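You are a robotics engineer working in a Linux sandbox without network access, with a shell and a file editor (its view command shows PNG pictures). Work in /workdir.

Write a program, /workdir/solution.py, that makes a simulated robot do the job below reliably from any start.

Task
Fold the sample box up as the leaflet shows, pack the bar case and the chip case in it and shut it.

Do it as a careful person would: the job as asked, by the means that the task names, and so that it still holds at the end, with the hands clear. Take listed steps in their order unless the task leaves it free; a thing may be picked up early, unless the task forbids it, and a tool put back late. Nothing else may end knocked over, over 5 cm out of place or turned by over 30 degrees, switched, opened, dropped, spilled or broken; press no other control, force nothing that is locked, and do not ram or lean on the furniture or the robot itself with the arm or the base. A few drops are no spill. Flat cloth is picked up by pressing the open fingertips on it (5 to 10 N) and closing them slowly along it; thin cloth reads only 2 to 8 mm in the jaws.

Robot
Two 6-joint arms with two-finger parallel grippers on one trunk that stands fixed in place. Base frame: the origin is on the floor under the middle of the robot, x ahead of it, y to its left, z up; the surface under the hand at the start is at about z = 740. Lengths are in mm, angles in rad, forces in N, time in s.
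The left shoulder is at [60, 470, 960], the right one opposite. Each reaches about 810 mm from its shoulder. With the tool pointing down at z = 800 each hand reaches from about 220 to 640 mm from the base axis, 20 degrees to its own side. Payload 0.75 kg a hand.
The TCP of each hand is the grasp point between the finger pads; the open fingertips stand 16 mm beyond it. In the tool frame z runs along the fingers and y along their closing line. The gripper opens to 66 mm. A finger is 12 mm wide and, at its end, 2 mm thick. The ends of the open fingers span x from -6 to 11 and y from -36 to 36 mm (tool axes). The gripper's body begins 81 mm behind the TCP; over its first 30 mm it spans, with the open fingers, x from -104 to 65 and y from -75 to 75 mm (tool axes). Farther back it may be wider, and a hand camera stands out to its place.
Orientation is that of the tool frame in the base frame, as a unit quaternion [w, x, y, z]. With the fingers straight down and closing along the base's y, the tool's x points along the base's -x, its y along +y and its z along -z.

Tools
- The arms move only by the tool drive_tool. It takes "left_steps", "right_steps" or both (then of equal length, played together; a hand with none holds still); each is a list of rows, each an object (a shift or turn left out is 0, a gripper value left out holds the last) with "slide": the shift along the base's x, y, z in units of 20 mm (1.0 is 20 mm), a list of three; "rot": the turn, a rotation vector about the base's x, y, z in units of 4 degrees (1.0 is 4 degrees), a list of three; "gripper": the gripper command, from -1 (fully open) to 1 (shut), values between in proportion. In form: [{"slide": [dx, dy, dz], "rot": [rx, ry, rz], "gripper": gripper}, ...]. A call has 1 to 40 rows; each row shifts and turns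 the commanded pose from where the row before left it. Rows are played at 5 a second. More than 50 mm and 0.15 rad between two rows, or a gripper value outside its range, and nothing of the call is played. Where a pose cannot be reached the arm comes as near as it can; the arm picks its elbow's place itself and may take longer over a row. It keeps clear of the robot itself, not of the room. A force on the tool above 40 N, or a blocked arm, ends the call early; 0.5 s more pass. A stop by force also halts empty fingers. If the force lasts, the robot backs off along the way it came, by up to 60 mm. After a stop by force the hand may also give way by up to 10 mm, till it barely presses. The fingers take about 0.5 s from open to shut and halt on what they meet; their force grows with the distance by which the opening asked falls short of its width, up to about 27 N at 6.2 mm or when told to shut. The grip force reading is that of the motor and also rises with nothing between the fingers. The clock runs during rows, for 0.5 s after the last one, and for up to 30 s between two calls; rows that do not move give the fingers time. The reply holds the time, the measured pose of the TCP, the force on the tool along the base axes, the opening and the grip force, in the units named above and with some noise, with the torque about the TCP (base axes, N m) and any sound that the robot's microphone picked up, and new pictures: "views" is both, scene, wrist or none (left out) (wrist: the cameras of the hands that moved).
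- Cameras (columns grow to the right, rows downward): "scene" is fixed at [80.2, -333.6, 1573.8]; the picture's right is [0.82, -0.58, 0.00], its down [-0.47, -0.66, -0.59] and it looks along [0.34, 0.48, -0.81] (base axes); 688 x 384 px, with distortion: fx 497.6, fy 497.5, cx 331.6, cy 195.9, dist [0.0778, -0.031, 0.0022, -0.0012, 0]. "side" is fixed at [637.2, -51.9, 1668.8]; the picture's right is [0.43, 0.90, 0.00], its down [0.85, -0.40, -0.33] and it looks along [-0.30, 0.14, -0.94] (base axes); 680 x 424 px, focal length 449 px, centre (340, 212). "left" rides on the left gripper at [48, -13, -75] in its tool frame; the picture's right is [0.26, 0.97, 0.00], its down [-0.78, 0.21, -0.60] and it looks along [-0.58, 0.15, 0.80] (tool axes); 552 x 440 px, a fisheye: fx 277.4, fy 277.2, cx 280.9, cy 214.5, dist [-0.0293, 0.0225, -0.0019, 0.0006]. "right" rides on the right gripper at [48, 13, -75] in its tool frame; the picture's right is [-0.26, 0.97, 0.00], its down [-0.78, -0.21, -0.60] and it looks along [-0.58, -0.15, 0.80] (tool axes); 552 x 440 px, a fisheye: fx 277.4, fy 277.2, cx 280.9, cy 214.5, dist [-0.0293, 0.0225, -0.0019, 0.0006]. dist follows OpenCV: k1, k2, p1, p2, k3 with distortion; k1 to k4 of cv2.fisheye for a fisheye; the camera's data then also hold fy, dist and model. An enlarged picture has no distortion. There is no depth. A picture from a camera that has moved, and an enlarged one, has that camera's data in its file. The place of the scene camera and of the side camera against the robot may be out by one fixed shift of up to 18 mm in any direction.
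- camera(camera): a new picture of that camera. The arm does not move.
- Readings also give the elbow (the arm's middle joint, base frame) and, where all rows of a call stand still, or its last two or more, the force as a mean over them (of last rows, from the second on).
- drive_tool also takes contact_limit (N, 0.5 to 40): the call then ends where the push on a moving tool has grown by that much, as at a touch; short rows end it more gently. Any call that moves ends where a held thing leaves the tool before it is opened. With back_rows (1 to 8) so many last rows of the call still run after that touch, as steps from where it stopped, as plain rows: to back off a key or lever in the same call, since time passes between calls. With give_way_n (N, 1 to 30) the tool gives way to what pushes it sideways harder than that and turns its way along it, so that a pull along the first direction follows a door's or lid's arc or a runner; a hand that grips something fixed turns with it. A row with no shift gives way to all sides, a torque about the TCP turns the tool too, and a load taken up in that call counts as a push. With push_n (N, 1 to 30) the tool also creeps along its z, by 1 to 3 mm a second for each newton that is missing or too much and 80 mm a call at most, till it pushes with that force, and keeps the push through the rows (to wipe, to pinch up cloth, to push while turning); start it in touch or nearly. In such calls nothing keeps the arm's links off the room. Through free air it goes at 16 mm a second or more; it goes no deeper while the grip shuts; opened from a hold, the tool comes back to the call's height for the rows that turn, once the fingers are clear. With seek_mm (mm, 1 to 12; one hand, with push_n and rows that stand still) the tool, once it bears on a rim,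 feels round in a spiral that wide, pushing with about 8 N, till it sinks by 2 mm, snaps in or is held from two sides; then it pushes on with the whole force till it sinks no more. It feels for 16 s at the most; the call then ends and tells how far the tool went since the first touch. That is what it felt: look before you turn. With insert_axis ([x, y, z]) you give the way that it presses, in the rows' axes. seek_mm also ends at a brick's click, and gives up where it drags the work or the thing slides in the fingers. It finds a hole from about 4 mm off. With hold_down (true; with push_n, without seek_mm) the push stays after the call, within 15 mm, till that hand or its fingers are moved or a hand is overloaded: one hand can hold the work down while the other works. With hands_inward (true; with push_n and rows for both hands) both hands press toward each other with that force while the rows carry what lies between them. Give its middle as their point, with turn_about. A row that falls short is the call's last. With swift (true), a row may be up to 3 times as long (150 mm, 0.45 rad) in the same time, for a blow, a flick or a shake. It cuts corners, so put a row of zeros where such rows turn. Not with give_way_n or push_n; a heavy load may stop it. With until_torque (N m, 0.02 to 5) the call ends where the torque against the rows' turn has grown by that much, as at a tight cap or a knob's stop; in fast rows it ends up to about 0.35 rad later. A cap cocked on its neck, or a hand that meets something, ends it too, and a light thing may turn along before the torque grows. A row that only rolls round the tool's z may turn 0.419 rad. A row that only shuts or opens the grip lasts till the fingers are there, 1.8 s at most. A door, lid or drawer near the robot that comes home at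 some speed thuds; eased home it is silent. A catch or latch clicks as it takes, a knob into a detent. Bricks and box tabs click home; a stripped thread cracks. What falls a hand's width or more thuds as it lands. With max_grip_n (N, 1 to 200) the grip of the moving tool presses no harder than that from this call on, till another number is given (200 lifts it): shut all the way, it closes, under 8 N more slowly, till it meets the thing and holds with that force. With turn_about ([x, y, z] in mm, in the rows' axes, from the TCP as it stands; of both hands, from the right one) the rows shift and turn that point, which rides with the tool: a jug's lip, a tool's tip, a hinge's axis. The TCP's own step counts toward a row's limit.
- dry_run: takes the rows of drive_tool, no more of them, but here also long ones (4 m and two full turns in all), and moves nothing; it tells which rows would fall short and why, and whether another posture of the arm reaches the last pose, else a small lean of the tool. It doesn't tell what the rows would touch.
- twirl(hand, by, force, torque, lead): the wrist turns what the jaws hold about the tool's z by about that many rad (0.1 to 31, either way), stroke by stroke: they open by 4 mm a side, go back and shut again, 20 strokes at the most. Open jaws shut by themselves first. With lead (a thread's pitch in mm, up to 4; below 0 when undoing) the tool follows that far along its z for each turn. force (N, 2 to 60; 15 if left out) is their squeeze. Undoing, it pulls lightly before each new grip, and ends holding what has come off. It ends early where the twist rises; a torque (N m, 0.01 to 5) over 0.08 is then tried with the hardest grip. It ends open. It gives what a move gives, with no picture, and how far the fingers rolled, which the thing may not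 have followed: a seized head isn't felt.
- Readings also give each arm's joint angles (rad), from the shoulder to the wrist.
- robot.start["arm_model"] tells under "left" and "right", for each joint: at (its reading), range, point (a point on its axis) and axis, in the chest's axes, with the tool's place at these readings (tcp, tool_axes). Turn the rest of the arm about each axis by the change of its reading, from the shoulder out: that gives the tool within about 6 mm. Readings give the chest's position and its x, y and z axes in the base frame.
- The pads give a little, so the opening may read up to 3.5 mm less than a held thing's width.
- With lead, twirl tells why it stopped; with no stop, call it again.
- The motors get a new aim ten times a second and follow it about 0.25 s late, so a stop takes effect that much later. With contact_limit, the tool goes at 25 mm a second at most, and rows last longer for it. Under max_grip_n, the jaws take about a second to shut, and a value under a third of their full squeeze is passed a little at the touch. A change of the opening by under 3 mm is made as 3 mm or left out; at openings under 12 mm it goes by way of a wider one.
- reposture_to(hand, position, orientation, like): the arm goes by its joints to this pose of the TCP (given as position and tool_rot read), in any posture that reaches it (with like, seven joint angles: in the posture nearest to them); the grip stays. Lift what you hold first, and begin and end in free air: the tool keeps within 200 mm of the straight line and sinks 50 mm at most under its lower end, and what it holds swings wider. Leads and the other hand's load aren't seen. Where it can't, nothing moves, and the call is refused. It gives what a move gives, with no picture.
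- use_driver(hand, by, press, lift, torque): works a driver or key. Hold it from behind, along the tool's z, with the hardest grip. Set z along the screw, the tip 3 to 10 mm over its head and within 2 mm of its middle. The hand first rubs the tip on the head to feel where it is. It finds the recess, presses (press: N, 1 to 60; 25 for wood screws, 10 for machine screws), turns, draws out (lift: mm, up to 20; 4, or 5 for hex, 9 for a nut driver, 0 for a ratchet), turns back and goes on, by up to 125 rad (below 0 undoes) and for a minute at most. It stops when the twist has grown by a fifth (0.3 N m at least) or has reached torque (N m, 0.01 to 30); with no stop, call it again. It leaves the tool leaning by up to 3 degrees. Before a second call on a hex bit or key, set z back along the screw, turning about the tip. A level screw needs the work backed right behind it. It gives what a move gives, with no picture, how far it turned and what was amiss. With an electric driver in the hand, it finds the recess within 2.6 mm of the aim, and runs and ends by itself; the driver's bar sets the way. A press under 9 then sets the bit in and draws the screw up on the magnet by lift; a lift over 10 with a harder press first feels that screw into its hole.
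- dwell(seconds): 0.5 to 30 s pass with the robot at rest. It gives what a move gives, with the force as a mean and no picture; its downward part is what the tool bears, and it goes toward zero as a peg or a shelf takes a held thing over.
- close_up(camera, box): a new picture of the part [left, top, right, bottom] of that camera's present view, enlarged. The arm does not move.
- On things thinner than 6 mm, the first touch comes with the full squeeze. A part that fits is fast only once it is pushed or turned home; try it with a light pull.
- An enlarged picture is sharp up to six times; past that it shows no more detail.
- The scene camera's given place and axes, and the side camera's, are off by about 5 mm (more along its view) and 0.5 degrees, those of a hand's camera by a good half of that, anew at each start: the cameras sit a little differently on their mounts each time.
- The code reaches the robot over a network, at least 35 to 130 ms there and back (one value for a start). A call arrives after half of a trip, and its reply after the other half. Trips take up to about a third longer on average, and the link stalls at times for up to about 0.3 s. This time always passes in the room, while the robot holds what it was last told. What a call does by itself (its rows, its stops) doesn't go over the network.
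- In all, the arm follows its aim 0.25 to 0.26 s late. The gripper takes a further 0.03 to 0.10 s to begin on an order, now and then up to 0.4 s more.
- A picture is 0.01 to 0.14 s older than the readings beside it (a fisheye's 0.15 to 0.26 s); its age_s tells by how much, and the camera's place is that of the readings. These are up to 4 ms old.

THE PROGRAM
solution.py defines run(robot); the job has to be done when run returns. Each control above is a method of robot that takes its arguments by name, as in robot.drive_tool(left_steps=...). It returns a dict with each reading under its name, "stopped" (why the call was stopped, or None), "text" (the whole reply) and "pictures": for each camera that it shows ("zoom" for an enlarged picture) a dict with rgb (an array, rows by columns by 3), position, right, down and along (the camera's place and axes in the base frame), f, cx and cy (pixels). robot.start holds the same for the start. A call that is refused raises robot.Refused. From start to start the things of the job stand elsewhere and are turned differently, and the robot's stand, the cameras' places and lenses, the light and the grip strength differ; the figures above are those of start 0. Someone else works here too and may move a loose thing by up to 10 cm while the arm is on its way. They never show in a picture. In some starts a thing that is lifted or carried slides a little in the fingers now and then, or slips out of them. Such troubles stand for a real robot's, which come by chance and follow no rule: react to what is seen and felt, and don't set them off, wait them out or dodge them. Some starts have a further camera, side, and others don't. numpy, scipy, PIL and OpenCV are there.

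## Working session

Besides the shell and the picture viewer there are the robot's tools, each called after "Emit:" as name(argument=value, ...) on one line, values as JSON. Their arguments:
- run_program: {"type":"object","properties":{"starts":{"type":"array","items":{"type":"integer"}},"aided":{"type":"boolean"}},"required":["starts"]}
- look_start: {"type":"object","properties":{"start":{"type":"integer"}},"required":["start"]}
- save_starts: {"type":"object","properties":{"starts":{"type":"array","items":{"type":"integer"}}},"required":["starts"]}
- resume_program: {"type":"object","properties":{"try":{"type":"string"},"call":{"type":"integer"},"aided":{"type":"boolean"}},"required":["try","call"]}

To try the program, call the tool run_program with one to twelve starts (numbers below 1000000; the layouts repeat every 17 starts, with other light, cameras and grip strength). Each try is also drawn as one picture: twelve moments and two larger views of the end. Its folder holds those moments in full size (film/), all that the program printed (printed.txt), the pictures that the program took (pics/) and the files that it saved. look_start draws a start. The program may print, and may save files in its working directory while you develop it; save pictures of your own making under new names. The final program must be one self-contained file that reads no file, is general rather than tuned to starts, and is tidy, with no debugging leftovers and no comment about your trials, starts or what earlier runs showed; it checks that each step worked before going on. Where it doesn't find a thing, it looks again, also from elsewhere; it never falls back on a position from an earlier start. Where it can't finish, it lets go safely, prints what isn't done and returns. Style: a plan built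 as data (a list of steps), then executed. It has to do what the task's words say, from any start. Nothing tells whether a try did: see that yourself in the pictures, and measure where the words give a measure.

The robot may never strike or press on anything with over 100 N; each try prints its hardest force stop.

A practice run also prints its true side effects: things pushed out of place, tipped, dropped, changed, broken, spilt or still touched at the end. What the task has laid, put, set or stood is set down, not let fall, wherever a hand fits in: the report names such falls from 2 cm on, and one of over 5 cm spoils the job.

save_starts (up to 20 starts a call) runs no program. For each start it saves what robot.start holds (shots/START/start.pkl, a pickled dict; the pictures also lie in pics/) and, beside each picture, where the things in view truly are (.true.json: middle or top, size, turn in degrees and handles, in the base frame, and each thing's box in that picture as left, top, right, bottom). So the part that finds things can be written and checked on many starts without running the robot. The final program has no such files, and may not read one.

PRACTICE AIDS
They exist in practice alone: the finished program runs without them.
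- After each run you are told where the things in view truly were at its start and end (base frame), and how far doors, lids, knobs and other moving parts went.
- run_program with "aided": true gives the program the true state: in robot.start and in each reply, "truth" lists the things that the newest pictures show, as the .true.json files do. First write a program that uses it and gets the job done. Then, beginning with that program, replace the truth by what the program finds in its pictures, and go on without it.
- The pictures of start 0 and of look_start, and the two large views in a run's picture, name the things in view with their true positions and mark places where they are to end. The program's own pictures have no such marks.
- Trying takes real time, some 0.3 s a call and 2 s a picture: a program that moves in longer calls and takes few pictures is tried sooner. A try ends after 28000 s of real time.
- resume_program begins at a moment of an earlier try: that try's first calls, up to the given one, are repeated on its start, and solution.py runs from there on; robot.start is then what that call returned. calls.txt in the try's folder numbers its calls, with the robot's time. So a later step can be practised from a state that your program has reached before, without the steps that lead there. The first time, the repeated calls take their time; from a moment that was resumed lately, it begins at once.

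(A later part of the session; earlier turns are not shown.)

```bash
cd /workdir && sed -n 1,420p src/6_job.py
```

```text
# ---------------------------------------------------------------- the job

U, V, Z = np.eye(3)
SIGN = {'far': 1, 'near': -1, 'back': 1, 'front': -1}
STATIONS = [((330, 300, 215), -60), ((300, 230, 240), 70), ((330, 130, 240), 0), ((400, 200, 240), -130)]
SIDINGS = [Frame((285, -370, 90)), Frame((455, -370, 90))]

Hold = namedtuple('Hold', 'role point lean force opening heading twist', defaults=[56, 90, 0])
ON_FRONT_WALL = Hold('front', (0, -120, 1), 28, 18)
ON_BACK_WALL = Hold('back', (0, 100, 1), 28, 18)
BY_FAR_SIDE = Hold('back', (72, 20, 41), 30, 16, 44)
IN_BASE = Hold('front', (0, 0, 1), 22, 18)
OVER_INNER_WALL = Hold('front', (0, -48, 61), 55, 16)
ON_WALL_TOP = Hold('front', (0, -52.5, 61), 62, 14)


def toward(angle):
    """The direction of a panel behind the base that has turned up by an angle."""
    return vec(0, cos(angle), sin(angle))


def on_lid(wall, lid, along, off=0):
    """A point along the lid from its hinge, and off it to the outside."""
    return vec(0, 56.5, 1.5) + 58.1 * toward(wall) + along * toward(wall + lid) + off * toward(wall + lid - 90)


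class Job:
    def __init__(self, robot):
        self.rig = Rig(robot)
        self.box = sample_box()
        self.cases = {'bar case': case('bar case', 95, 50, BLUE), 'chip case': case('chip case', 80, 52, RED)}
        self.tracker = Tracker(self.rig, [self.box, *self.cases.values()])
        self.holding, self.attempt, self.packed = None, 0, False

    def hand(self, role):
        return self.rig.hands['left' if SIGN[role] == self.box.mirror else 'right']

    # ------------------------------------------------------------ looking

    def look(self, hand, thing, *creases, wide=False):
        """Bring a thing's pose up to date from where a hand is, searching the named creases widely."""
        view = self.tracker.view(hand.side)
        self.tracker.loosen(thing, *((25, 8) if wide else (4, 1.5)))
        other_guesses = []
        for crease in creases:
            thing.angles[crease], runner_up = scan(thing, view, crease)
            thing.doubts[crease] = 8.0
            other_guesses.append({crease: runner_up})
        agrees = self.tracker.update(thing, hand.side, view, wide, other_guesses)
        thing.doubts.update(dict.fromkeys(creases, 3.0))
        if not agrees:
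            raise Trouble(f'the {thing.name} is not as it was')

    def expect(self, hand, crease, angle, least, most=130):
        """Check that a crease has come to rest near an angle."""
        self.box.angles[crease] = angle
        self.look(hand, self.box, crease)
        if not least <= self.box.angles[crease] <= most:
            raise Trouble(f'the {crease} stands at {self.box.angles[crease]:.0f} degrees')

    def expect_card(self, hand, panel):
        if not 0.8 < hand.width < 4:
            raise Trouble(f'the {panel} is not in the jaws')

    def find(self, things, yaws):
        """Search for things with every camera, if need be with the hands elsewhere."""
        for station in STATIONS:
            self.clear_hands(station)
            views = [self.tracker.view(camera) for camera in self.tracker.whites]
            things = [thing for thing in things if not self.tracker.search(thing, views, yaws, 520)]
            if not things:
                return
        raise Trouble(f'the {things[0].name} is nowhere to be seen')

    def study(self, hand, stations, wide=False):
        """Learn a hand's errors from pictures of the flat blank in different postures."""
        good = 0
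        for place, heading, lean in stations:
            hand.travel(hand.own.at(place, rot_x(-lean) @ rot_z(heading) @ DOWN, 66))
            view = self.tracker.view(hand.side)
            self.tracker.eyes[hand.side].refine(view)
            good += self.tracker.update(self.box, hand.side, view, wide and not good)
        self.withdraw(hand)
        if good < 2:
            raise Trouble(f'the {hand.side} hand does not see the blank clearly')

    def survey(self):
        self.box.mirror = 1
        self.find([self.box], range(-180, 180, 6))
        yaw = self.box.pose[2]
        if abs(yaw) > 90:
            self.box.mirror, self.box.pose[2] = -1, yaw - 180 * np.sign(yaw)
        for hand in self.rig.hands.values():
            self.study(hand, [((330, 200, 220), -50, 0), ((330, 70, 200), 0, 15), ((360, 80, 220), 50, 0)], wide=True)
        self.find(self.cases.values(), range(0, 180, 8))

    def calibrate(self):
        for hand in self.rig.hands.values():
            self.study(hand, [((370, 170, 150), -90, 15), ((330, 60, 130), -20, 40), ((370, 0, 150), 60, 25),
                              ((370, 90, 120), 0, 0), ((420, 60, 150), -130, 10)])

    # ------------------------------------------------------------ coming and going

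    def rise(self, hand):
        hand.rise(max(130, self.box.extent()[2] + 35) if hand is self.hand('back') else 130)

    def withdraw(self, hand, station=STATIONS[0]):
        place, heading = station
        pose = hand.own.at(place, rot_z(heading) @ DOWN, 66)
        if norm(pose.in_room()[0] - hand.aim()[0]) > 15:
            self.rise(hand)
            hand.travel(pose)

    def clear_hands(self, station=STATIONS[0]):
        self.release()
        for hand in self.rig.hands.values():
            self.withdraw(hand, station)

    def approach(self, hand, pose, height=60):
        """Come down to a pose, with a last look from above it."""
        hand.travel(pose.shifted(0, 0, height))
        self.look(hand, pose.frame)
        hand.go(pose, rest=1)
        hand.settle()

    def holding_pose(self, hold):
        s = SIGN[hold.role]
        axes = rot_z(hold.twist) @ rot_x(-s * hold.lean) @ rot_z(hold.heading * s) @ DOWN
        return self.box.at(hold.point + 5 * axes[:, 0] * np.sign(axes[2, 0]), axes, hold.opening)

    def press(self, hold):
        hand, pose = self.hand(hold.role), self.holding_pose(hold)
        self.approach(hand, pose if hold == BY_FAR_SIDE else pose.shifted(0, 0, 5), 45)
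        self.holding = hold
        if hold == BY_FAR_SIDE:
            hand.jaws(0)
            self.expect_card(hand, 'far side')
        hand.work(pose.opened(None), push=-hold.force * Z, rest=2)

    def release(self):
        """Lift the holding hand clear before it moves aside, so that it does not drag the box."""
        if self.holding:
            hold, self.holding = self.holding, None
            hand = self.hand(hold.role)
            hand.work(hand.here().shifted(0, 0, 1 if hold == BY_FAR_SIDE else 8), rest=1)
            if hold == BY_FAR_SIDE:
                hand.jaws(24, rest=2)
            hand.rise(130)

    def hold(self, hold):
        """Have one hand keep the box down at the workplace."""
        if hold == self.holding:
            return
        same_hand = hold and self.holding and hold.role == self.holding.role
        self.release()
        if hold:
            if not same_hand:
                self.centre()
            self.press(hold)

    def slide(self, place):
        """Draw the box along the table under pressing fingertips, a little too far, as they slip on it."""
        roles = ['front'] if self.box.angles['back wall'] > 15 else ['front', 'back']
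        holds = [Hold(role, (0, 5, 2), lean, 10, 12, twist=-self.box.mirror * self.box.pose[2])
                 for role in roles for lean in (10, 20, 32)]
        hold = max(holds, key=lambda h: min(self.hand(h.role).ease(self.holding_pose(h)), 0.3) - h.lean / 500)
        hand, way = self.hand(hold.role), place - self.box.pose[:2]
        self.press(hold)
        hand.work(hand.here().shifted(*1.12 * way + 3 * unit(way), 0), push=-hold.force * Z, speed=50, rest=1)
        self.box.pose[:2] = place

    def tow(self, place):
        """Grip the front wall from above and draw the box along by it, as cases cover its floor."""
        hand, pose = self.hand('front'), self.box.at((0, -53, 50), rot_x(4) @ DOWN, 30)
        self.approach(hand, pose)
        hand.jaws(0)
        if not 6 < hand.width < 14:
            raise Trouble('the front wall is not in the jaws')
        self.box.pose = vec(*place, 0)
        hand.work(pose.opened(None), push=-2 * Z, speed=40, rest=1)
        hand.jaws(30, rest=2)
        hand.rise(130)

    def straighten(self):
        """Pin the base with one hand while the other pushes the blank's farther end round by its edge."""
        twist = -self.box.mirror * self.box.pose[2]
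        role, other, edge = ('back', 'front', vec(61, 238, 0)) if twist > 0 else ('front', 'back', vec(70, -150, 0))
        hand, axes = self.hand(role), rot_z(twist) @ rot_x(-12 * SIGN[role]) @ rot_z(90 * SIGN[role]) @ DOWN
        start = self.box.at(edge + 10 * U, axes, 0)
        arc = [self.box.at(rot_z(turn) @ edge, axes) for turn in np.linspace(0, twist + np.sign(twist), 6)]
        self.press(Hold(other, (0, 0, 2), 25, 8, 12, twist=twist))
        self.approach(hand, start.shifted(0, 0, 4))
        hand.work(start, *arc, push=-4 * Z, speed=50, rest=2)
        hand.work(arc[-1].shifted(2, 0, 12))
        self.box.pose[2] = 0
        self.withdraw(hand)

    def centre(self):
        """Bring the box to where both hands reach all of it, keeping it from swinging out to the leaflet.

        Till its near side is up, it has to lie far enough out for a hand to fit between it and the robot.
        """
        x, slack, skew = (382, 7, 5) if self.box.angles['near side'] < 60 else (358, 14, 10)
        for turn in range(9):
            self.clear_hands()
            for hand in self.rig.hands.values():
                self.look(hand, self.box, wide=turn > 0)
            crooked = abs(self.box.pose[2]) > skew and self.box.angles['front wall'] < 15
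            place = vec(np.clip(505 - self.box.extent()[0], 300, x) if crooked else x, 0)
            if (np.abs(place - self.box.pose[:2]) > (20 if crooked else slack, 15)).any():
                (self.tow if self.packed else self.slide)(place)
            elif crooked:
                self.straighten()
            else:
                return
        raise Trouble('the box does not come to the workplace')

    # ------------------------------------------------------------ folding

    def lift_edge(self, hand, crease, edge, outward, axes, span):
        """Pinch a flat panel between its free edge and a fingertip pressed down behind its crease, and roll it up."""
        def pinch(roll, opening, height=0):
            pivot = vec(*edge, CARD + height) - span * outward
            return self.box.at(pivot, about(np.cross(outward, Z), roll) @ axes, opening, -outward)

        wide, push = min(66, span + 4), -14 * Z - 4 * outward
        for tilt in (-1.8, -2.6, -1.2):
            if self.box.angles[crease] >= 6:
                return
            self.approach(hand, pinch(tilt, wide, 5))
            hand.work(pinch(tilt, wide), push=-14 * Z, speed=30, rest=1)
            hand.work(pinch(tilt, span - 1.5).opened(span - 12), push=push, squeeze=12, rest=4)
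            hand.work(*[pinch(roll, span - 2).opened(None) for roll in np.linspace(5, 30, 5)],
                      push=push, squeeze=12, rest=18)
            hand.work(pinch(30, 66, 2), rest=2)
            hand.work(pinch(10, 66, 10), pinch(5, 66, 45), rest=1)
            self.expect(hand, crease, 13, -5)
        self.expect(hand, crease, 13, 6)

    def fold_side(self, end):
        """Lift a side, get a fingertip under it and bend it far over, as it springs back by a third."""
        hand, crease, s = self.hand('back'), f'{end} side', SIGN[end]
        axes = rot_x(-15) @ rot_z(-90) @ DOWN

        def tip(u, z, lean):
            return self.box.at((s * u, 25, z), rot_y(s * lean) @ axes, 66, s * U)

        def behind(angle, lean):
            return tip(71.5 + 46 * cos(angle) + 1.5 * sin(angle), 1.5 + 46 * sin(angle) - 1.5 * cos(angle), lean)

        self.lift_edge(hand, crease, (s * 129.5, 25), s * U, axes, 62.5)
        hand.travel(tip(135, 45 if self.box.angles[crease] < 30 else 80, 3))
        hand.go(tip(135, 3, 3), rest=1)
        arc = [behind(angle, lean) for angle, lean in ((45, 6), (60, 6), (80, 3), (100, 0), (120, 0), (139, 0))]
        hand.work(tip(124, 3, 4), tip(116, 18, 6), *arc, speed=60)
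        hand.work(behind(150, -5), push=(10 + 3 * self.attempt) * vec(-s * sin(146), 0, cos(146)), speed=30, rest=1)
        self.rig.wait(10)
        hand.work(*arc[-2:0:-1], tip(100, 110, 0), speed=80, rest=1)
        for ear in ('back', 'front'):
            self.box.angles[f'{end} {ear} ear'], self.box.doubts[f'{end} {ear} ear'] = -8, 8.0
        self.expect(hand, crease, 87, 83)

    def fold_ear(self, end, role):
        """Grip an ear from above and swing it far round its crease."""
        hand, crease, s, e = self.hand(role), f'{end} {role} ear', SIGN[end], SIGN[role]

        def swung(angle, opening=None):
            side = self.box.angles[f'{end} side']
            up, inward = vec(s * cos(side), 0, sin(side)), vec(-s * sin(side), 0, cos(side))
            point = vec(s * 71.5, e * 53.3, 1.5) + 33 * up + 45 * (e * cos(angle) * V + sin(angle) * inward)
            return self.box.at(point, rot_z(s * e * (angle - 90)) @ DOWN, opening)

        start = self.box.angles[crease]
        self.approach(hand, swung(start, 50), 65)
        hand.jaws(0)
        self.expect_card(hand, crease)
        hand.work(*[swung(angle) for angle in np.arange(153, start, -6.2)[::-1]])
        self.rig.wait(9)
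        self.expect_card(hand, crease)
        hand.work(*[swung(angle) for angle in np.linspace(146, 92, 10)])
        hand.jaws(20, rest=1)
        hand.work(swung(92).shifted(0, 0, 80), rest=1)
        self.expect(hand, crease, 91, 84)

    def raise_front_wall(self):
        """Lift the inner wall's edge, get a fingertip under it and push the front wall up against the ears."""
        hand = self.hand('front')

        def tip(v, z, lean=35, opening=52):
            return self.box.at((50, v, z), rot_x(lean) @ DOWN, opening, -V)

        arc = [tip(-56.5 - 50 * cos(angle) - 1.5 * sin(angle), 1.5 + 50 * sin(angle) - 1.5 * cos(angle), lean)
               for angle, lean in ((55, 35), (75, 33), (93, 30))]
        if self.box.angles['front wall'] > 38:
            return
        self.lift_edge(hand, 'inner wall', (50, -180.3), -V, DOWN, 62.5)
        hand.travel(tip(-192, 50, 20, 60))
        hand.go(tip(-188, 3), rest=1)
        hand.work(tip(-170, 3), tip(-160, 25), tip(-143, 48), tip(-110, 44), *arc, speed=45)
        self.rig.wait(6)
        hand.work(arc[1], arc[0], tip(-110, 50, 35, 60), tip(-150, 110, 35, 60), rest=1)
        self.expect(hand, 'front wall', 50, 38)

    def roll_in_inner_wall(self):
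        """Push the inner wall over the ears and down; one that has sprung out again is already bent over."""
        hand = self.hand('front')

        def behind(wall, inner, lean, along=40, off=0):
            top = wall + np.clip(inner - wall - 22, 0, 95)
            point = (vec(-14, -56.5, 1.5) + 57.8 * toward(180 - wall) + 6.9 * toward(180 - top)
                     + along * toward(180 - inner) + (1.5 + off) * toward(270 - inner))
            return self.box.at(point, rot_x(lean) @ DOWN, 66 if inner < 170 else min(66, (point[1] + 60) / cos(lean)), V)

        if self.box.angles['front wall'] > 80:
            return
        self.rig.clicks = 0
        if self.box.angles['wall top'] + self.box.angles['inner wall'] < 70:
            hand.travel(behind(48, 58, 42, 70, 35))
            hand.go(behind(48, 58, 42, 48, 35), behind(48, 58, 42, 40, 12), rest=1)
            over = [(52, 64, 42), (62, 80, 40), (75, 105, 40), (86, 130, 36, 44), (90, 155, 30, 46)]
        else:
            hand.travel(self.astride_front(50, 66).shifted(0, -57, 100))
            hand.go(self.astride_front(50, 66).shifted(0, -57, 15), rest=1)
            over = []
        self.box.angles.update({'wall top': 54, 'inner wall': 56})
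        hand.work(*[behind(*stage) for stage in over], behind(90, 175, 25, 47), speed=50)
        hand.work(*[behind(90, angle, np.interp(angle, (175, 235), (25, 6)), 49) for angle in range(180, 251, 5)],
                  speed=25, rest=2)
        hand.work(self.astride_front(8, 22).opened(16), spin=10, rest=4)
        self.drive_in_tabs(hand)
        hand.work(self.box.at((-14, -130, 120), rot_x(15) @ DOWN, 66), rest=1)
        self.box.angles.update({'wall top': 80, 'inner wall': 100})
        self.box.doubts.update({'wall top': 3.0, 'inner wall': 3.0})
        self.expect(hand, 'front wall', 90, 80)

    def astride_front(self, lean, opening):
        return self.box.at((-14, -58, 13), rot_x(lean) @ DOWN, opening, -V)

    def drive_in_tabs(self, hand):
        """Rock the inner wall against the front wall in a pinch, and bear down once its tabs are over their slots."""
        for _ in range(5):
            hand.work(self.astride_front(16, hand.width).opened(0), spin=10, rest=3)
            hand.work(self.astride_front(-4, 10).opened(None), spin=20, rest=2)
            if hand.width < 10.5:
                break
        else:
            raise Trouble('the tabs stick on the base')
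        hand.work(self.astride_front(-1, 9).opened(None).shifted(0, 0, -3), push=-26 * Z, squeeze=17, rest=4)
        hand.work(self.astride_front(-1, 9).opened(None), squeeze=17)
        hand.jaws(hand.width + 20, rest=2)
        hand.rise(100)

    def seat_tabs(self):
        """Press on the wall's top, so that the tabs go fully home."""
        self.centre()
        if self.attempt and self.rig.clicks < 2:
            self.approach(self.hand('front'), self.astride_front(0, 30).shifted(0, -10, 0), 80)
            self.hand('front').work(self.astride_front(8, 16), rest=1)
            self.drive_in_tabs(self.hand('front'))
        self.press(Hold('front', (0, -49, 61), 35, 18))
        self.release()
        if self.rig.clicks < 2:
            raise Trouble('the tabs have not clicked home')
        self.box.angles.update({'wall top': 85, 'inner wall': 95})

    def on_flap(self, wall, lid, flap, opening=None, along=18):
        turn = wall + lid + flap
        return self.box.at(on_lid(wall, lid, 102.8) + along * toward(turn), rot_x(turn - 90) @ DOWN, opening)

    def lead_flap(self, hand, *stages):
        """Lead the gripped flap through stages of the back wall's, the lid's and its own angle."""
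        hand.work(*[self.on_flap(*angles) for a, b in zip(stages, stages[1:])
                    for angles in np.linspace(a, b, int(np.abs(np.subtract(a, b)).max() / 7) + 2)[1:]], speed=70)

    def chain(self):
        return [self.box.angles[crease] for crease in ('back wall', 'lid', 'flap')]

    def see_profile(self, *creases):
        """Take the back hand round to where it sees back wall, lid and flap from the side."""
        hand = self.hand('back')
        self.rise(hand)
        hand.travel(self.box.at((-110, 130, 205), rot_z(-10) @ DOWN, 66))
        self.look(hand, self.box, *creases)
        return hand

    def raise_back_wall(self):
        """Lift the flap, grip it and draw lid and back wall up by it."""
        hand = self.hand('back')

        def tip(v, z):
            return self.box.at((0, v, z), rot_x(-46) @ DOWN, 40, V)

        if self.box.angles['back wall'] < 15:
            self.lift_edge(hand, 'flap', (0, 267.5), V, DOWN, 58)
            hand.travel(tip(282, 40))
            hand.go(tip(277, 4), rest=1)
            stages = [(0, 14, 30), (3, 30, 25), (40, 28, 10), (70, 12, 5), (95, 0, 0)]
            hand.work(tip(258, 3), self.on_flap(*stages[0], 40), speed=40)
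        else:
            stages = [self.chain(), (70, 12, 5), (95, 0, 0)]
            self.reach_flap(hand)
        hand.jaws(0)
        self.expect_card(hand, 'flap')
        self.lead_flap(hand, *stages)
        self.rig.wait(8)
        self.expect_card(hand, 'flap')
        self.lead_flap(hand, (95, 0, 0), (58, 8, 5))
        hand.jaws(40, rest=2)
        hand.work(self.on_flap(58, 8, 5, 40, 80))
        self.box.angles.update({'lid': 7, 'flap': 5})
        self.box.doubts.update({'lid': 3.0, 'flap': 3.0})
        self.box.angles['back wall'] = 44
        self.expect(self.see_profile(), 'back wall', 44, 33)

    def fold_wing(self, end):
        """Twist a wing up in the grip, then pinch it flat against the lid, as it springs back far."""
        hand, crease, s = self.see_profile('back wall', 'lid'), f'{end} wing', SIGN[end]
        wall, lid, _ = self.chain()
        along, inward = toward(wall + lid), toward(wall + lid + 90)
```

```bash
cd /workdir && sed -n 420,700p src/6_job.py
```

```text
        def gripped(angle, opening=None, back=0):
            point = on_lid(wall, lid, 66 + back) + s * (66.7 + 40 * cos(angle)) * U + 40 * sin(angle) * inward
            return self.box.at(point, tool_axes(-along, s * sin(angle) * U - cos(angle) * inward), opening)

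        def between(wing, rest, back=0):
            middle, across = np.array([wing + rest, wing - rest]) @ np.array([s * U, inward]) / 2
            return self.box.at(on_lid(wall, lid, 70 + back) + middle, tool_axes(-along, -across), min(66, 2 * norm(across)))

        def pinched(angle, off=0, back=0):
            wing = vec(66.7 + 37 * cos(angle) + 3 * sin(angle), 37 * sin(angle) - 3 * cos(angle) - off)
            rest = vec(np.interp(angle, (45, 90, 120, 160), (60, 52, 44, 34)),
                       np.interp(angle, (45, 90, 120, 145), (-18, -12, -5, -1.5)) - off)
            return between(wing, rest, back)

        start = self.box.angles[crease]
        if start < 55:
            hand.travel(gripped(start, 60, 100))
            hand.go(gripped(start, 60), rest=1)
            hand.jaws(0)
            self.expect_card(hand, crease)
            hand.work(*[gripped(angle) for angle in np.arange(118, start, -6)[::-1]])
            self.rig.wait(3)
            self.expect_card(hand, crease)
            hand.work(*[gripped(angle) for angle in np.linspace(112, 66, 9)])
            hand.jaws(30, rest=1)
            hand.work(gripped(66, 30, 100))
            self.box.angles[crease], self.box.doubts[crease] = 66, 5.0
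        hand.travel(pinched(45, 45, 90))
        hand.work(pinched(45, 45), pinched(45))
        hand.work(*[pinched(angle) for angle in range(52, 158, 7)], rest=2)
        self.rig.wait(8 + 4 * self.attempt)
        hand.work(*[between(vec(36, 57), vec(36, -8), back) for back in (0, 95)], rest=1)
        self.expect(hand, crease, 92, 85)

    def reach_flap(self, hand):
        hand.travel(self.on_flap(*self.chain(), 60, 80))
        hand.go(self.on_flap(*self.chain(), 60), rest=1)

    def fold_flap(self):
        """Bend the flap square, but no farther: it is its spring against the inner wall that keeps the lid shut."""
        hand = self.see_profile('back wall')
        self.reach_flap(hand)
        hand.jaws(0)
        self.expect_card(hand, 'flap')
        self.lead_flap(hand, self.chain(), (36, 6, 97))
        self.rig.wait(7)
        self.lead_flap(hand, (36, 6, 97), (42, 7, 55))
        hand.jaws(40, rest=2)
        hand.work(self.on_flap(42, 7, 55, 40, 70))
        self.box.angles['flap'] = 54
        self.expect(self.see_profile('back wall'), 'flap', 54, 42)

    # ------------------------------------------------------------ the cases

    def grip_pose(self, frame, heading, lean, height=6.0):
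        return frame.at((0, 0, height), rot_z(heading) @ rot_y(-lean) @ DOWN, 66 if frame.level == TABLE else 61)

    def pick(self, thing, leans, floor=CARD):
        """Grip a case across its width; one that lies too far off is first drawn nearer by its top."""
        hand = self.rig.hands['right']
        if self.attempt:
            thing.level = TABLE
            self.find([thing], range(0, 180, 8))
            thing.level += floor * (norm((thing.pose - self.box.pose)[:2]) < 45)
        for _ in range(5):
            heading, lean = max(((heading, lean) for heading in (0, 180) for lean in leans),
                                key=lambda way: min(hand.ease(self.grip_pose(thing, *way)), 0.25) - way[1] / 500)
            pose, before = self.grip_pose(thing, heading, lean), thing.pose.copy()
            if hand.ease(pose) < 0.05:
                self.draw_nearer(hand, thing)
                continue
            hand.travel(pose.shifted(0, 0, 75))
            self.look(hand, thing, wide=True)
            if norm(thing.pose - before) < 12:
                break
        else:
            raise Trouble(f'the {thing.name} is out of reach')
        hand.go(pose.shifted(0, 0, 18), rest=1)
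        hand.settle()
        self.look(hand, thing)
        hand.work(pose, speed=60)
        hand.jaws(0, rest=4)
        if not 44 < hand.width < 56:
            raise Trouble(f'the {thing.name} is not in the jaws')
        hand.picked_at = pose.opened(None)
        return hand, lean

    def draw_nearer(self, hand, thing):
        way = unit(hand.arm.points[1][:2] - thing.pose[:2])
        heading = np.degrees(np.arctan2(-way[1], -way[0])) - thing.pose[2]

        def on_top(height, lean=32):
            return thing.at((0, 0, 15 + height), rot_z(heading) @ rot_y(-lean) @ DOWN, 30)

        hand.travel(on_top(75))
        self.look(hand, thing, wide=True)
        self.approach(hand, on_top(6), 25)
        hand.work(on_top(0), push=(0, 0, -8), rest=1)
        thing.pose = thing.pose + np.r_[80 * way, 0]
        hand.work(on_top(0, 22), push=(0, 0, -8), speed=40, rest=2)
        hand.work(on_top(10, 22), on_top(75, 15), rest=1)
        self.look(hand, thing, wide=True)

    def put(self, hand, thing, *way):
        """Carry a case along a way, set it down at its end and go back."""
        *way, end = [pose.opened(None) for pose in way]
        hand.rise(way[0].tips[2], speed=70)
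        for pose in way:
            hand.travel(pose, speed=120)
        hand.go(end.shifted(0, 0, 14), speed=60, rest=1)
        hand.work(end.shifted(0, 0, -1), speed=45, rest=1)
        if hand.width < 40:
            raise Trouble(f'the {thing.name} has slipped from the jaws')
        if hand.miss()[0][2] < -14:
            raise Trouble(f'the {thing.name} is caught on the way down')
        hand.picked_at = None
        hand.jaws(hand.width + 10, rest=2)
        hand.work(*way[:0:-1], way[0].shifted(0, 0, max(0, 100 - way[0].tips[2])), rest=1)

    def set_aside(self, name):
        thing = self.cases[name]
        other, = (c for c in self.cases.values() if c is not thing)
        siding = max(SIDINGS, key=lambda frame: norm(frame.pose[:2] - other.pose[:2]))
        hand, lean = self.pick(thing, (0, 10, 20, 30))
        pose = self.grip_pose(siding, 0, lean)
        self.put(hand, thing, pose.shifted(0, 0, 28), pose)
        thing.pose = siding.pose.copy()
        self.look(hand, thing, wide=True)

    def pack(self, name, heading, floor):
        thing = self.cases[name]
        self.centre()
        hand, _ = self.pick(thing, (0,), floor)
        pose = max((self.grip_pose(self.box, heading + flip, 0, floor + 6).shifted(0, 3, 0) for flip in (0, 180)),
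                   key=hand.ease)
        over_the_lid = [pose.shifted(-35, 0, self.box.extent()[2] + 22 - floor)] if hand is self.hand('back') else []
        self.put(hand, thing, *over_the_lid, pose.shifted(0, 0, 78 - floor), pose)
        thing.pose, thing.level, self.packed = self.box.pose + vec(0, 0, heading), TABLE + floor, True
        if locate(thing, [self.tracker.view(hand.side)], [thing.pose[2]], 12)[0] < 0.5:
            raise Trouble(f'the {name} does not lie in the box')

    # ------------------------------------------------------------ shutting

    def shut(self):
        """Raise the back wall and tip the lid over, tuck the flap in with the other hand, and press the lid down."""
        hand, tucker = self.see_profile('back wall'), self.hand('front')

        def low(point):
            return self.box.at(point, rot_x(-55) @ DOWN, 0)

        def on(turn, along, lean, opening=0):
            return self.box.at(on_lid(90, turn - 90, along, 2), rot_x(-lean) @ DOWN, opening, Z - V)

        def astride(turn):
            """One finger on the lid and the other behind the back wall, which keeps the box from escaping."""
            return on(turn, 50, np.degrees(np.arccos((59 - on_lid(90, turn - 90, 50, 2)[1]) / 64)), 64)

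        def behind_flap(turn, flap, along=37):
            point = on_lid(88, turn - 88, 102.8) + along * toward(turn + flap) + 3 * toward(turn + flap - 90)
            return self.box.at(point + 3 * V, rot_x(60) @ rot_z(-90) @ DOWN, 56)

        hand.travel(self.box.at((-60, 260, 190), rot_x(-25) @ DOWN, 0))
        hand.go(low((0, 230, 150)), low((0, 200, 44)), low((0, 150, 32)), rest=1)
        hand.work(*[low(vec(0, 56.5, 1.5) + 50 * toward(a) + 1.5 * toward(a - 90)) for a in np.linspace(35, 86, 7)], speed=50)
        hand.go(*[low(on_lid(88, turn - 88, along, 2.5)) for along, turn in ((5, 100), (30, 106), (76, 114))], speed=50)
        hand.go(on(122, 76, 52), on(130, 76, 43), on(137, 74, 32), speed=40, rest=1)
        hand.work(on(138, 64, 32, 64), on(138, 50, 36, 64), astride(139), speed=40, push=-2 * Z, rest=2)
        held, self.holding = self.holding_pose(self.holding), None
        tucker.work(held.shifted(0, 0, 6), rest=1)
        tucker.work(held.shifted(0, -55, 16), held.shifted(0, -55, 115), held.shifted(0, 0, 110))
        tucker.go(behind_flap(140, 15), behind_flap(140, 30), speed=70, rest=1)
        tucker.work(*[behind_flap(140, flap) for flap in np.linspace(42, 110, 7)], speed=50, push=4 * V)
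        stages = [(143, 111, 37), (147, 111, 36), (151, 109, 34), (155, 106, 30), (159, 102, 25)]
        self.rig.play({hand: hand.plan(*[astride(turn) for turn, _, _ in stages], push=(0, -3, -5)),
                       tucker: tucker.plan(*[behind_flap(*stage) for stage in stages], push=4 * V)})
        if hand.miss()[0][2] < -9:
            raise Trouble('the lid is caught on the way down')
        tucker.work(held.shifted(0, 0, 8), held.shifted(0, -50, 30))
        hand.work(astride(168), astride(175), astride(181), speed=30, push=-6 * Z, rest=2)
        self.rig.wait(8)
        hand.work(astride(181).shifted(0, 8, 10), speed=40)
        hand.rise(150)
        self.box.angles.update({'back wall': 89, 'lid': 92, 'flap': 88})
        self.clear_hands()
        self.rig.wait(5)
        self.expect(self.see_profile('back wall', 'lid'), 'lid', 92, 85)
        self.clear_hands()

    # ------------------------------------------------------------ when a step fails

    def let_go(self):
        """Set down what is carried, ease both grips and draw the hands back."""
        self.holding = None
        for hand in self.rig.hands.values():
            if hand.picked_at and hand.width > 40:
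                self.rise(hand)
                hand.travel(hand.picked_at.shifted(0, 0, 120), speed=120)
                hand.work(hand.picked_at, speed=45, rest=1)
            hand.picked_at = None
            hand.work(hand.here().shifted(0, 0, 2).opened(min(66, hand.width + 16)), rest=3)
            if hand.here().tips[2] < 170:
                hand.back_off(70)
        for hand in self.rig.hands.values():
            hand.rise(200)
            self.withdraw(hand)

    def take_stock(self, creases):
        """See afresh where the box is and how the creases of a failed step stand."""
        for wide in (False, True):
            try:
                for hand in self.rig.hands.values():
                    self.look(hand, self.box, *creases, wide=wide)
                return
            except Trouble:
                self.find([self.box], self.box.pose[2] + np.arange(-48, 49, 6))
        raise Trouble('the box cannot be made out')


Step = namedtuple('Step', 'title hold action arguments creases', defaults=[(), ()])
PLAN = [
    Step('find the blank', None, Job.survey),
    *[Step(f'set the {name} aside', None, Job.set_aside, (name,)) for name in ('bar case', 'chip case')],
    Step('bring the blank between the hands', None, Job.centre),
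    Step('learn the errors of both hands', None, Job.calibrate),
    Step('fold up the near side', ON_FRONT_WALL, Job.fold_side, ('near',), ['near side']),
    Step('draw the box nearer', None, Job.centre),
    Step('fold up the far side', ON_FRONT_WALL, Job.fold_side, ('far',), ['far side']),
    *[Step(f'fold in the {end} {role} ear', hold, Job.fold_ear, (end, role), [f'{end} {role} ear'])
      for role, hold, ends in (('back', ON_FRONT_WALL, ('near', 'far')), ('front', ON_BACK_WALL, ('far', 'near')))
      for end in ends],
    Step('raise the front wall', BY_FAR_SIDE, Job.raise_front_wall, (), ['front wall', 'inner wall']),
    Step('roll in the inner wall', BY_FAR_SIDE, Job.roll_in_inner_wall, (), ['front wall', 'wall top', 'inner wall']),
    Step('seat the tabs', None, Job.seat_tabs),
    Step('raise the back wall', IN_BASE, Job.raise_back_wall, (), ['back wall', 'lid', 'flap']),
    *[Step(f'fold in the {end} wing', IN_BASE, Job.fold_wing, (end,), ['back wall', f'{end} wing']) for end in ('far', 'near')],
    Step('fold in the flap', OVER_INNER_WALL, Job.fold_flap, (), ['back wall', 'flap']),
    Step('pack the chip case', None, Job.pack, ('chip case', 90, CARD)),
    Step('pack the bar case', None, Job.pack, ('bar case', 0, CARD + 16)),
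    Step('shut the box', ON_WALL_TOP, Job.shut, (), ['back wall', 'lid', 'flap'])]


def carry_out(job, step):
    """Try a step a few times, letting go and looking afresh in between; return whether it was done."""
    for job.attempt in range(5):
        try:
            if job.attempt:
                job.let_go()
                if step is not PLAN[0]:
                    job.take_stock(step.creases)
            job.hold(step.hold)
            step.action(job, *step.arguments)
            return True
        except Trouble as trouble:
            print(f'{step.title}: {trouble}')
    return False


def run(robot):
    job = Job(robot)
    for number, step in enumerate(PLAN):
        if not carry_out(job, step):
            try:
                job.let_go()
            except Trouble as trouble:
                print(f'letting go: {trouble}')
            print('Not done:', '; '.join(step.title for step in PLAN[number:]))
            return
    print('The box is folded, packed and shut.')
```

```bash
cd /workdir && cat src/4_moving.py src/5_tracking.py && cat hooks.py build.py
```

```text
# ---------------------------------------------------------------- moving

ROOM = Frame()
ROW = 0.2


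def row_between(start, end):
    """The row that takes the commanded pose of the fingertips toward an end, and the pose that it reaches."""
    grasp = [tips - 16 * axes[:, 2] for tips, axes in (start, end)]
    shift, turn = grasp[1] - grasp[0], rotvec(end[1] @ start[1].T)
    share = 1 / max(1, norm(shift) / 48, norm(turn) / 0.145)
    axes = rotation(share * turn) @ start[1]
    row = {'slide': (share * shift / 20).tolist(), 'rot': (np.degrees(share * turn) / 4).tolist()}
    return row, (grasp[0] + share * shift + 16 * axes[:, 2], axes)


class Hand:
    """One arm, and the commands that bring its fingertips to a pose in spite of its soft joints."""
    LAG = vec(2.6, 18.8, 8, 2.6, 3.4, 3.3) / 1000           # rad by which friction holds a joint back
    STIFFNESS = vec(150, 300, 230, 70, 50, 15) * 1000       # N mm per rad
    SAG = vec(0, 35, -10, 0, 3, 0) / 1000                   # rad, and below per mm of the hand's lever
    SAG_BY_LEVER = vec(0, -80, -10, 50, 160, 0) / 1e6

    def __init__(self, rig, side):
        self.rig, self.side = rig, side
        self.arm = Arm(rig.reply['arm_model'][side], vec(*rig.reply['chest position']))
        self.own = Frame(mirror=1 if side == 'left' else -1)
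        self.errors, self.sense = np.zeros((2, 6))
        self.picked_at = None
        self.halt()

    def halt(self):
        """Take the pose that is read as the one that is commanded, as the robot does at a stop."""
        self.sent, self.aimed, self.trim = self.read(), self.joints(), np.zeros(6)

    def read(self):
        w, *xyz = self.rig.reply[f'{self.side}_tool_rot']
        axes = Rotation.from_quat([*xyz, w]).as_matrix()
        return vec(*self.rig.reply[f'{self.side}_position']) + 16 * axes[:, 2], axes

    def joints(self):
        return self.arm.inverse(*self.read(), vec(*self.rig.reply[f'{self.side}_joint angles'])[Arm.JOINTS])

    @property
    def width(self):
        return self.rig.reply[f'{self.side}_width']

    def aim(self):
        return self.arm.forward(self.aimed + self.errors)[:2]

    def here(self):
        tips, axes = self.aim()
        return Pose(ROOM, tips - vec(0, 0, TABLE), axes, None)

    def miss(self):
        """The shift and the turn from where the hand is to where it is meant to be."""
        (tips, axes), (true_tips, true_axes, _) = self.aim(), self.arm.forward(self.joints() + self.errors)
        return tips - true_tips, rotvec(axes @ true_axes.T)

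    def ease(self, pose):
        return self.arm.ease(*pose.in_room())

    def command(self, joints, sense, push):
        """The pose to command for true joints that are reached in a sense while exerting a force."""
        _, axes, jacobian = self.arm.forward(joints)
        lever = -jacobian[2] - np.cross(jacobian[3:].T, -110 * axes[:, 2])[:, 2]
        give = self.SAG + self.SAG_BY_LEVER * lever + self.LAG * sense + jacobian[:3].T @ push / self.STIFFNESS
        tips, axes, _ = self.arm.forward(joints - self.errors + give)
        return tips + self.trim[:3], rotation(self.trim[3:]) @ axes

    def plan(self, *poses, speed=120, spin=32, push=(0, 0, 0), rest=0):
        """The commands that pass through poses in straight lines, exerting a force given in their frame, and then rest."""
        push = poses[0].frame.in_room()[1] @ vec(*push)
        (tips, axes), joints, commands = self.aim(), self.joints() + self.errors, []
        for pose in poses:
            end_tips, end_axes = pose.in_room()
            shift, turn = end_tips - tips, rotvec(end_axes @ axes.T)
            count = int(max(norm(shift) / speed, np.degrees(norm(turn)) / spin) / ROW - 1e-6) + 1
            for share in np.arange(1, count + 1) / count:
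                change = self.arm.inverse(tips + share * shift, rotation(share * turn) @ axes, joints) - joints
                joints = joints + change
                sense = self.sense = np.where(np.abs(change) > 4e-4, np.sign(change), self.sense)
                if push.any():
                    strain = self.arm.forward(joints)[2][:3].T @ push / self.STIFFNESS
                    sense = np.where(np.abs(change) > 3e-3, sense, 0.7 * np.clip(2 * strain / self.LAG, -1, 1))
                commands.append((self.command(joints, sense, push), pose.opening))
            tips, axes = end_tips, end_axes
        for row in range(rest):
            commands.append((self.command(joints, 0, push) if push.any() and row >= 2 else commands[-1][0], None))
        self.aimed = joints - self.errors
        return commands

    def rows(self, commands):
        """The rows that carry commands out, and the commanded pose before and after each."""
        rows, sent = [], [self.sent]
        for target, opening in commands:
            row, reached = row_between(sent[-1], target)
            rows.append(row if opening is None else {**row, 'gripper': float(np.clip(1 - opening / 33, -1, 1))})
            sent.append(reached)
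        return rows, sent

    def work(self, *poses, squeeze=200, **how):
        self.rig.play({self: self.plan(*poses, **how)}, squeeze)

    def go(self, *poses, gain=1.0, **how):
        """Move through free air, and trim later commands by the miss."""
        self.work(*poses, **how)
        shift, turn = self.miss()
        self.trim += gain * np.r_[np.clip(shift, -8, 8), 0.5 * turn]

    def settle(self):
        for _ in range(3):
            if norm(self.miss()[0]) > 0.8:
                self.go(self.here(), gain=0.6)

    def travel(self, pose, speed=200):
        """Go straight to a pose, turning the tool the way that the joints allow."""
        if self.ease(pose) < -0.2:
            raise Trouble(f'the {self.side} hand cannot reach there')
        (start, _), end = self.aim(), pose.in_room()
        first, last = self.aimed + self.errors, self.arm.solve(*end)
        count = int(np.abs(last - first).max() / 0.4) + 1
        way = [Pose(ROOM, start + share * (end[0] - start) - vec(0, 0, TABLE),
                    self.arm.forward(first + share * (last - first))[1], pose.opening)
               for share in np.arange(1, count) / count]
        self.go(*way, pose, speed=speed, rest=1)

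    def jaws(self, opening, rest=3):
        self.work(self.here().opened(opening), rest=rest)

    def rise(self, height, speed=120):
        here = self.here()
        if here.tips[2] < height - 1:
            self.work(here.shifted(0, 0, height - here.tips[2]), speed=speed)

    def back_off(self, distance):
        here = self.here()
        self.work(here.shifted(*-distance * here.axes[:, 2]), speed=80)


class Rig:
    """The robot, its latest readings and its two hands."""

    def __init__(self, robot):
        self.robot, self.reply, self.clicks = robot, robot.start, 0
        self.hands = {side: Hand(self, side) for side in HANDS}

    def call(self, name, **arguments):
        try:
            reply = getattr(self.robot, name)(**arguments)
        except self.robot.Refused as refusal:
            raise Trouble(f'{name} was refused: {refusal}') from refusal
        if 'left_position' in reply:
            self.reply = reply
        self.clicks += sum(line.count('click') for line in reply['text'].splitlines() if line.startswith('heard'))
        return reply

    def wait(self, seconds):
        self.call('dwell', seconds=seconds)

    def picture(self, camera):
        return self.call('camera', camera=camera)['pictures'][camera]

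    def play(self, plans, squeeze=200):
        """Play each hand's commands, all of one length, together, with a limit on the grip's force."""
        while left := min(map(len, plans.values())):
            parts = {hand: hand.rows(commands[:40]) for hand, commands in plans.items()}
            steps = {f'{hand.side}_steps': rows for hand, (rows, _) in parts.items()}
            reply = self.call('drive_tool', max_grip_n=squeeze, **steps)
            stop, done = reply['stopped'], min(left, 40)
            if stop and ('left the tool' not in stop or any(hand.picked_at and hand.width < 40 for hand in plans)):
                for hand in self.hands.values():
                    hand.halt()
                raise Trouble(stop.split(';')[0])
            if stop and (row := re.search(r'row (\d+)', stop)):
                done = int(row[1])
            for hand, (_, sent) in parts.items():
                hand.sent = sent[done]
            if stop:
                self.take_up_commands()
            elif 'out of reach' in reply['text']:
                for hand in plans:
                    hand.aimed = hand.joints()
                raise Trouble('a hand fell short')
            plans = {hand: commands[done:] for hand, commands in plans.items()}

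    def take_up_commands(self):
        """Command again what a harmless stop has reset."""
        self.call('drive_tool', **{f'{side}_steps': [row_between(hand.read(), hand.sent)[0]]
                                   for side, hand in self.hands.items()})


# ---------------------------------------------------------------- keeping track

class Eye:
    """A hand's camera and its seat in the fingertips' frame."""

    def __init__(self, hand, shot):
        tips, axes = hand.read()
        view = View(shot, np.ones(3))
        self.hand, self.seats = hand, []
        self.told = axes.T @ (view.eye - tips), axes.T @ view.axes
        self.seat = self.told

    def refine(self, view):
        """Improve the seat with one more picture of the open fingers."""
        self.seats.append(fit_seat(View(view.shot, view.white), *self.told, self.hand.width))
        change = np.median(self.seats, 0)
        self.seat = self.told[0] + change[:3], rotation(change[3:]) @ self.told[1]

    def camera(self, shot, errors):
        """The camera's pose at a shot, as a function of a change of the joint errors."""
        view, arm = View(shot, np.ones(3)), self.hand.arm
        axes = Rotation.from_matrix(view.axes @ self.told[1].T).as_matrix()
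        joints = arm.inverse(view.eye - axes @ self.told[0], axes, self.hand.joints()) + errors

        def pose(change):
            tips, axes, _ = arm.forward(joints + change)
            return tips + axes @ self.seat[0], axes @ self.seat[1]

        return pose


class Tracker:
    """The things' poses and the arms' joint errors, kept as one Gaussian that each hand's picture narrows."""
    PASSING = np.diag([0] * 3 + [0.003 ** 2] * 6)       # the part of the joint errors that changes with posture

    def __init__(self, rig, things):
        shots = rig.reply['pictures']
        self.rig, self.things = rig, things
        self.whites = {camera: white_of(shot['rgb']) for camera, shot in shots.items()}
        self.eyes = {side: Eye(hand, shots[side]) for side, hand in rig.hands.items()}
        self.errors = {side: np.zeros(6) for side in HANDS}
        self.slots = {side: np.arange(6) + 6 * i for i, side in enumerate(HANDS)}
        self.slots.update({thing.name: np.arange(3) + 12 + 3 * i for i, thing in enumerate(things)})
        self.covariance = np.diag([0.03 ** 2] * 12 + [1.0] * 3 * len(things))

    def view(self, camera):
        view = View(self.rig.picture(camera), self.whites[camera])
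        if camera in self.eyes:
            view.eye, view.axes = self.eyes[camera].camera(view.shot, self.errors[camera])(0)
        return view

    def loosen(self, thing, shift, turn):
        """Allow for a thing having moved."""
        slot = self.slots[thing.name]
        self.covariance[slot, slot] += vec(shift, shift, turn) ** 2

    def search(self, thing, views, yaws, reach):
        """Look for a thing all over the table; return whether it was found."""
        score, pose = locate(thing, views, yaws, reach)
        if score > 0.6:
            thing.pose = pose
            self.loosen(thing, 30, 8)
        return score > 0.6

    def update(self, thing, side, view, wide=False, other_guesses=()):
        """Take in a hand's picture of a thing; return whether it agrees with what is known."""
        chosen = np.r_[self.slots[thing.name], self.slots[side]]
        prior = self.covariance[np.ix_(chosen, chosen)] + self.PASSING
        camera = self.eyes[side].camera(view.shot, self.errors[side])
        first = np.zeros(3)
        if wide:
            view.eye, view.axes = camera(0)
            first = locate(thing, [view], thing.pose[2] + np.arange(-12, 13, 6), 60)[1] - thing.pose
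        result = fit(thing, view, camera, prior, first, {})
        for guess in other_guesses:
            other = fit(thing, view, camera, prior, first, guess)
            if other.found - 2 * other.against > result.found - 2 * result.against + 25:
                result = other
        surprise = np.abs(result.change) / np.sqrt(np.diag(prior))
        if result.found < 25 or result.against > 8 + 0.2 * result.found or surprise[:3].max() > 4:
            return False
        gain = self.covariance[:, chosen] @ np.linalg.inv(prior)
        change = gain @ result.change
        self.covariance -= gain @ (prior - result.covariance) @ gain.T
        for each in self.things:
            each.pose = each.pose + change[self.slots[each.name]]
        for name, hand in self.rig.hands.items():
            self.errors[name] = self.errors[name] + change[self.slots[name]]
            hand.errors = hand.errors + change[self.slots[name]]
        self.rig.hands[side].errors = self.errors[side] + result.change[3:] - change[self.slots[side]]
        thing.angles.update(result.angles)
        return True




# ================================================================ DEV HOOKS
import pickle, glob, sys
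np.set_printoptions(precision=1, suppress=True, linewidth=200)
import builtins
_OUT = []
def print(*a, loud=False):
    t = ' '.join(map(str, a)); _OUT.append(t); open('dev.txt', 'w').write('\n'.join(_OUT) + '\n')
    if loud or not t.startswith((' ', '===')): builtins.print(t[:110])
TRUTH = {}; LOG = []; STATES = {}; N = [0]; SHOWN = {}
def _short(k): return ''.join(w[0] for w in k.split()) if k != 'lid' else k
def _true_angles(job):
    out = {}
    for k, v in TRUTH.items():
        if 'now' in v:
            far, near = ('right', 'left') if job.box.mirror > 0 else ('left', 'right')
            out[k.replace('sample box ', '').replace(far, 'far').replace(near, 'near').replace('lid wing', 'wing').replace('lid flap', 'flap')] = v['now']
    return out
_call = Rig.call
def call(self, name, **k):
    r = _call(self, name, **k); N[0] += 1
    if r.get('pictures'):
        TRUTH.clear(); TRUTH.update({t['name']: t for t in r.get('truth', [])})
    for l in r['text'].split('\n'):
        if l.startswith('heard') or 'out of reach' in l: print(f'   ![{N[0]}]', l[:120])
    if r.get('stopped'): print(f'   STOP[{N[0]}]', r['stopped'][:100])
    return r
Rig.call = call
_update = Tracker.update; _fit = fit; LAST = [None]
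def fit(*a, **k):
    LAST.append(_fit(*a, **k)); return LAST[-1]
def update(self, thing, side, view, wide=False, og=()):
    before = dict(n=N[0], side=side, name=thing.name, pose=thing.pose.copy(), mirror=thing.mirror, angles=dict(thing.angles), doubts=dict(thing.doubts), errors=self.errors[side].copy(),
                  seat=self.eyes[side].seat, told=self.eyes[side].told, white=view.white, cov=self.covariance.copy(), truth=dict(TRUTH), wide=wide, ta=_true_angles(JOB[0]))
    LAST.clear(); r = _update(self, thing, side, view, wide, og); f = max(LAST, key=lambda x: x.found - 2 * x.against + 25 * (x is LAST[0])); t = TRUTH.get(thing.name); LOG.append(dict(before, fit=tuple(f), ok=r))
    ta = _true_angles(JOB[0]); txt = ''
    if thing is JOB[0].box:
        for k, v in thing.angles.items():
            tv = ta.get(k)
            if thing.doubts[k] > 5 or tv is not None and abs(v - tv - SHOWN.get(k, 0)) > 3.5:
                txt += f' {_short(k)}={v:.0f}' + ('' if tv is None else f'/{tv:.0f}'); SHOWN[k] = 0 if tv is None else v - tv
    d = '' if not t else np.r_[thing.pose[:2] - t['centre'][:2], (thing.pose[2] - t['yaw'] + 90) % 180 - 90]
    if VERBOSE or not r or txt: print(f'  [{N[0]}]{side[0]} {thing.name[:3]} {f.found}/{f.against} mv{f.change[:3]} d{d}{txt}' + ('' if r else ' BAD'))
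    return r
Tracker.update = update
_locate = locate
def locate(thing, views, *a, **k):
    r = _locate(thing, views, *a, **k)
    if (len(views) > 1 or a[1] < 20) and (VERBOSE or r[0] < .3): print(f'  [{N[0]}] locate {thing.name} {r[0]:.2f} {r[1]}')
    return r
JOB = [None]; PREV = {}
def probe(tag=''):
    job = JOB[0]; job.rig.picture('side' if 'side' in job.tracker.whites else 'scene'); b = TRUTH.get('sample box', {}); ta = _true_angles(job)
    txt = ' '.join(f'{_short(k)}={v:.0f}' for k, v in sorted(ta.items()) if abs(v - PREV.get(k, 0)) > 1.5 and not PREV.update({k: v}))
    print(f'      {tag} box', *[int(x) for x in b.get('centre', [])], b.get('yaw'), b.get('tilt'), txt)
_work = Hand.work
def work(self, *poses, **k):
    f = sys._getframe(1)
    while f.f_code.co_name in ('go', 'travel', 'rise', 'jaws', 'settle', 'back_off', '<listcomp>'): f = f.f_back
    try: _work(self, *poses, **k)
    finally:
        name = f.f_code.co_name; Q = JOB[0].box.in_room()[1]; e = -self.miss()[0] @ Q
        if name in TRACE or name in PROBE or norm(e) > 12:
            print(f'    [{N[0]}]{self.side[0]} {name}:{f.f_lineno - f.f_code.co_firstlineno} e{e} F{(self.rig.reply[self.side + "_wrist_force"] @ Q).round().astype(int)} w{self.width}/{self.rig.reply[self.side + "_grip_force"]}')
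        if name in PROBE and (name == 'shut' and f.f_lineno - f.f_code.co_firstlineno > 21 or sys._getframe(1).f_code.co_name not in ('go', 'rise') and name != 'shut'): probe()
Hand.work = work
_play = Rig.play
def play(self, plans, *a):
    _play(self, plans, *a)
    if len(plans) > 1:
        Q = JOB[0].box.in_room()[1]
        for h in plans: print(f'    [{N[0]}]{h.side[0]} both e{-h.miss()[0] @ Q} F{(self.reply[h.side + "_wrist_force"] @ Q).round().astype(int)}')
        if PROBE: probe()
Rig.play = play
def _key(r): return (*r['left_position'], *r['right_position'], *r['left_joint angles'])
def mark(job, number):
    job.rig.wait(.5); robot, reply = job.rig.robot, job.rig.reply; job.rig.robot = job.rig.reply = None
    def flat(o): return {k: v for k, v in o.__dict__.items() if k not in ('rig', 'hand', 'things', 'eyes', 'hands', 'arm', 'own')}
    S = dict(v2=1, number=number, n=N[0], holding=job.holding and tuple(job.holding), clicks=job.rig.clicks, model=MODEL[0], tracker=flat(job.tracker), hands={s: flat(h) for s, h in job.rig.hands.items()},
             eyes={s: flat(e) for s, e in job.tracker.eyes.items()}, things=[{k: getattr(t, k) for k in ('pose', 'mirror', 'angles', 'doubts')} for t in job.tracker.things])
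    job.rig.robot, job.rig.reply = robot, reply; STATES[_key(reply)] = pickle.dumps(S)
    pickle.dump(STATES, open('state.pkl', 'wb')); pickle.dump((LOG, MODEL[0]), open('log.pkl', 'wb'))
    print(f'=== {number} {PLAN[number].title} | call {N[0]} t {reply["time_s"]:.0f}')
MODEL = [None]
def run(robot):
    first = 0; S = None
    if robot.start['time_s'] > 0:
        for f in sorted(glob.glob('/workdir/runs/*/state.pkl'))[::-1]:
            A = pickle.load(open(f, 'rb')); k = min(A, key=lambda k: np.abs(np.subtract(k, _key(robot.start))).max())
            if np.abs(np.subtract(k, _key(robot.start))).max() < .6: S = pickle.loads(A[k]); break
        robot.start.update(S['model']); robot.start['pictures'] = pickle.load(open('/workdir/shots/0/start.pkl', 'rb'))['pictures']
    MODEL[0] = {k: robot.start[k] for k in ('arm_model', 'chest position')}
    job = JOB[0] = Job(robot)
    if S:
        first = S['number'] + 1 + (S['number'] >= 5 and 'v2' not in S); N[0] = S['n']; job.holding = S['holding'] and Hold(*S['holding']); job.rig.clicks = S['clicks']; job.tracker.__dict__.update(S['tracker'])
        for s in HANDS: job.rig.hands[s].__dict__.update(S['hands'][s]); job.rig.hands[s].picked_at = None; job.tracker.eyes[s].__dict__.update(S['eyes'][s])
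        for t, d in zip(job.tracker.things, S['things']): t.__dict__.update(d)
        job.packed = first > 19
    if 'BEFORE' in globals(): exec(BEFORE)
    try:
        for number in range(first, min(UPTO + 1, len(PLAN))):
            if not carry_out(job, PLAN[number]):
                print('Not done:', PLAN[number].title); return
            mark(job, number)
            if number == 4: print('   errors', *[job.tracker.errors[s] * 1000 for s in HANDS])
    finally:
        pickle.dump((LOG, MODEL[0]), open('log.pkl', 'wb'))
import glob,sys
s=''.join(open(f).read() for f in sorted(glob.glob('/workdir/src/[1-9]_*.py')))
if sys.argv[1]!='final':
    o=dict(UPTO=99,VERBOSE=0,TRIES=5,TRACE="'lift_edge fold_side raise_front_wall press drag put pick fold_ear'.split()",PROBE="'shut roll_in_inner_wall'.split()"); o.update(a.split('=',1) for a in sys.argv[2:])
    s=s.replace('for job.attempt in range(5)','for job.attempt in range(TRIES)')+open('/workdir/hooks.py').read()+''.join(f'{k} = {v}\n' for k,v in o.items())
open('/workdir/solution.py','w').write(s)
```

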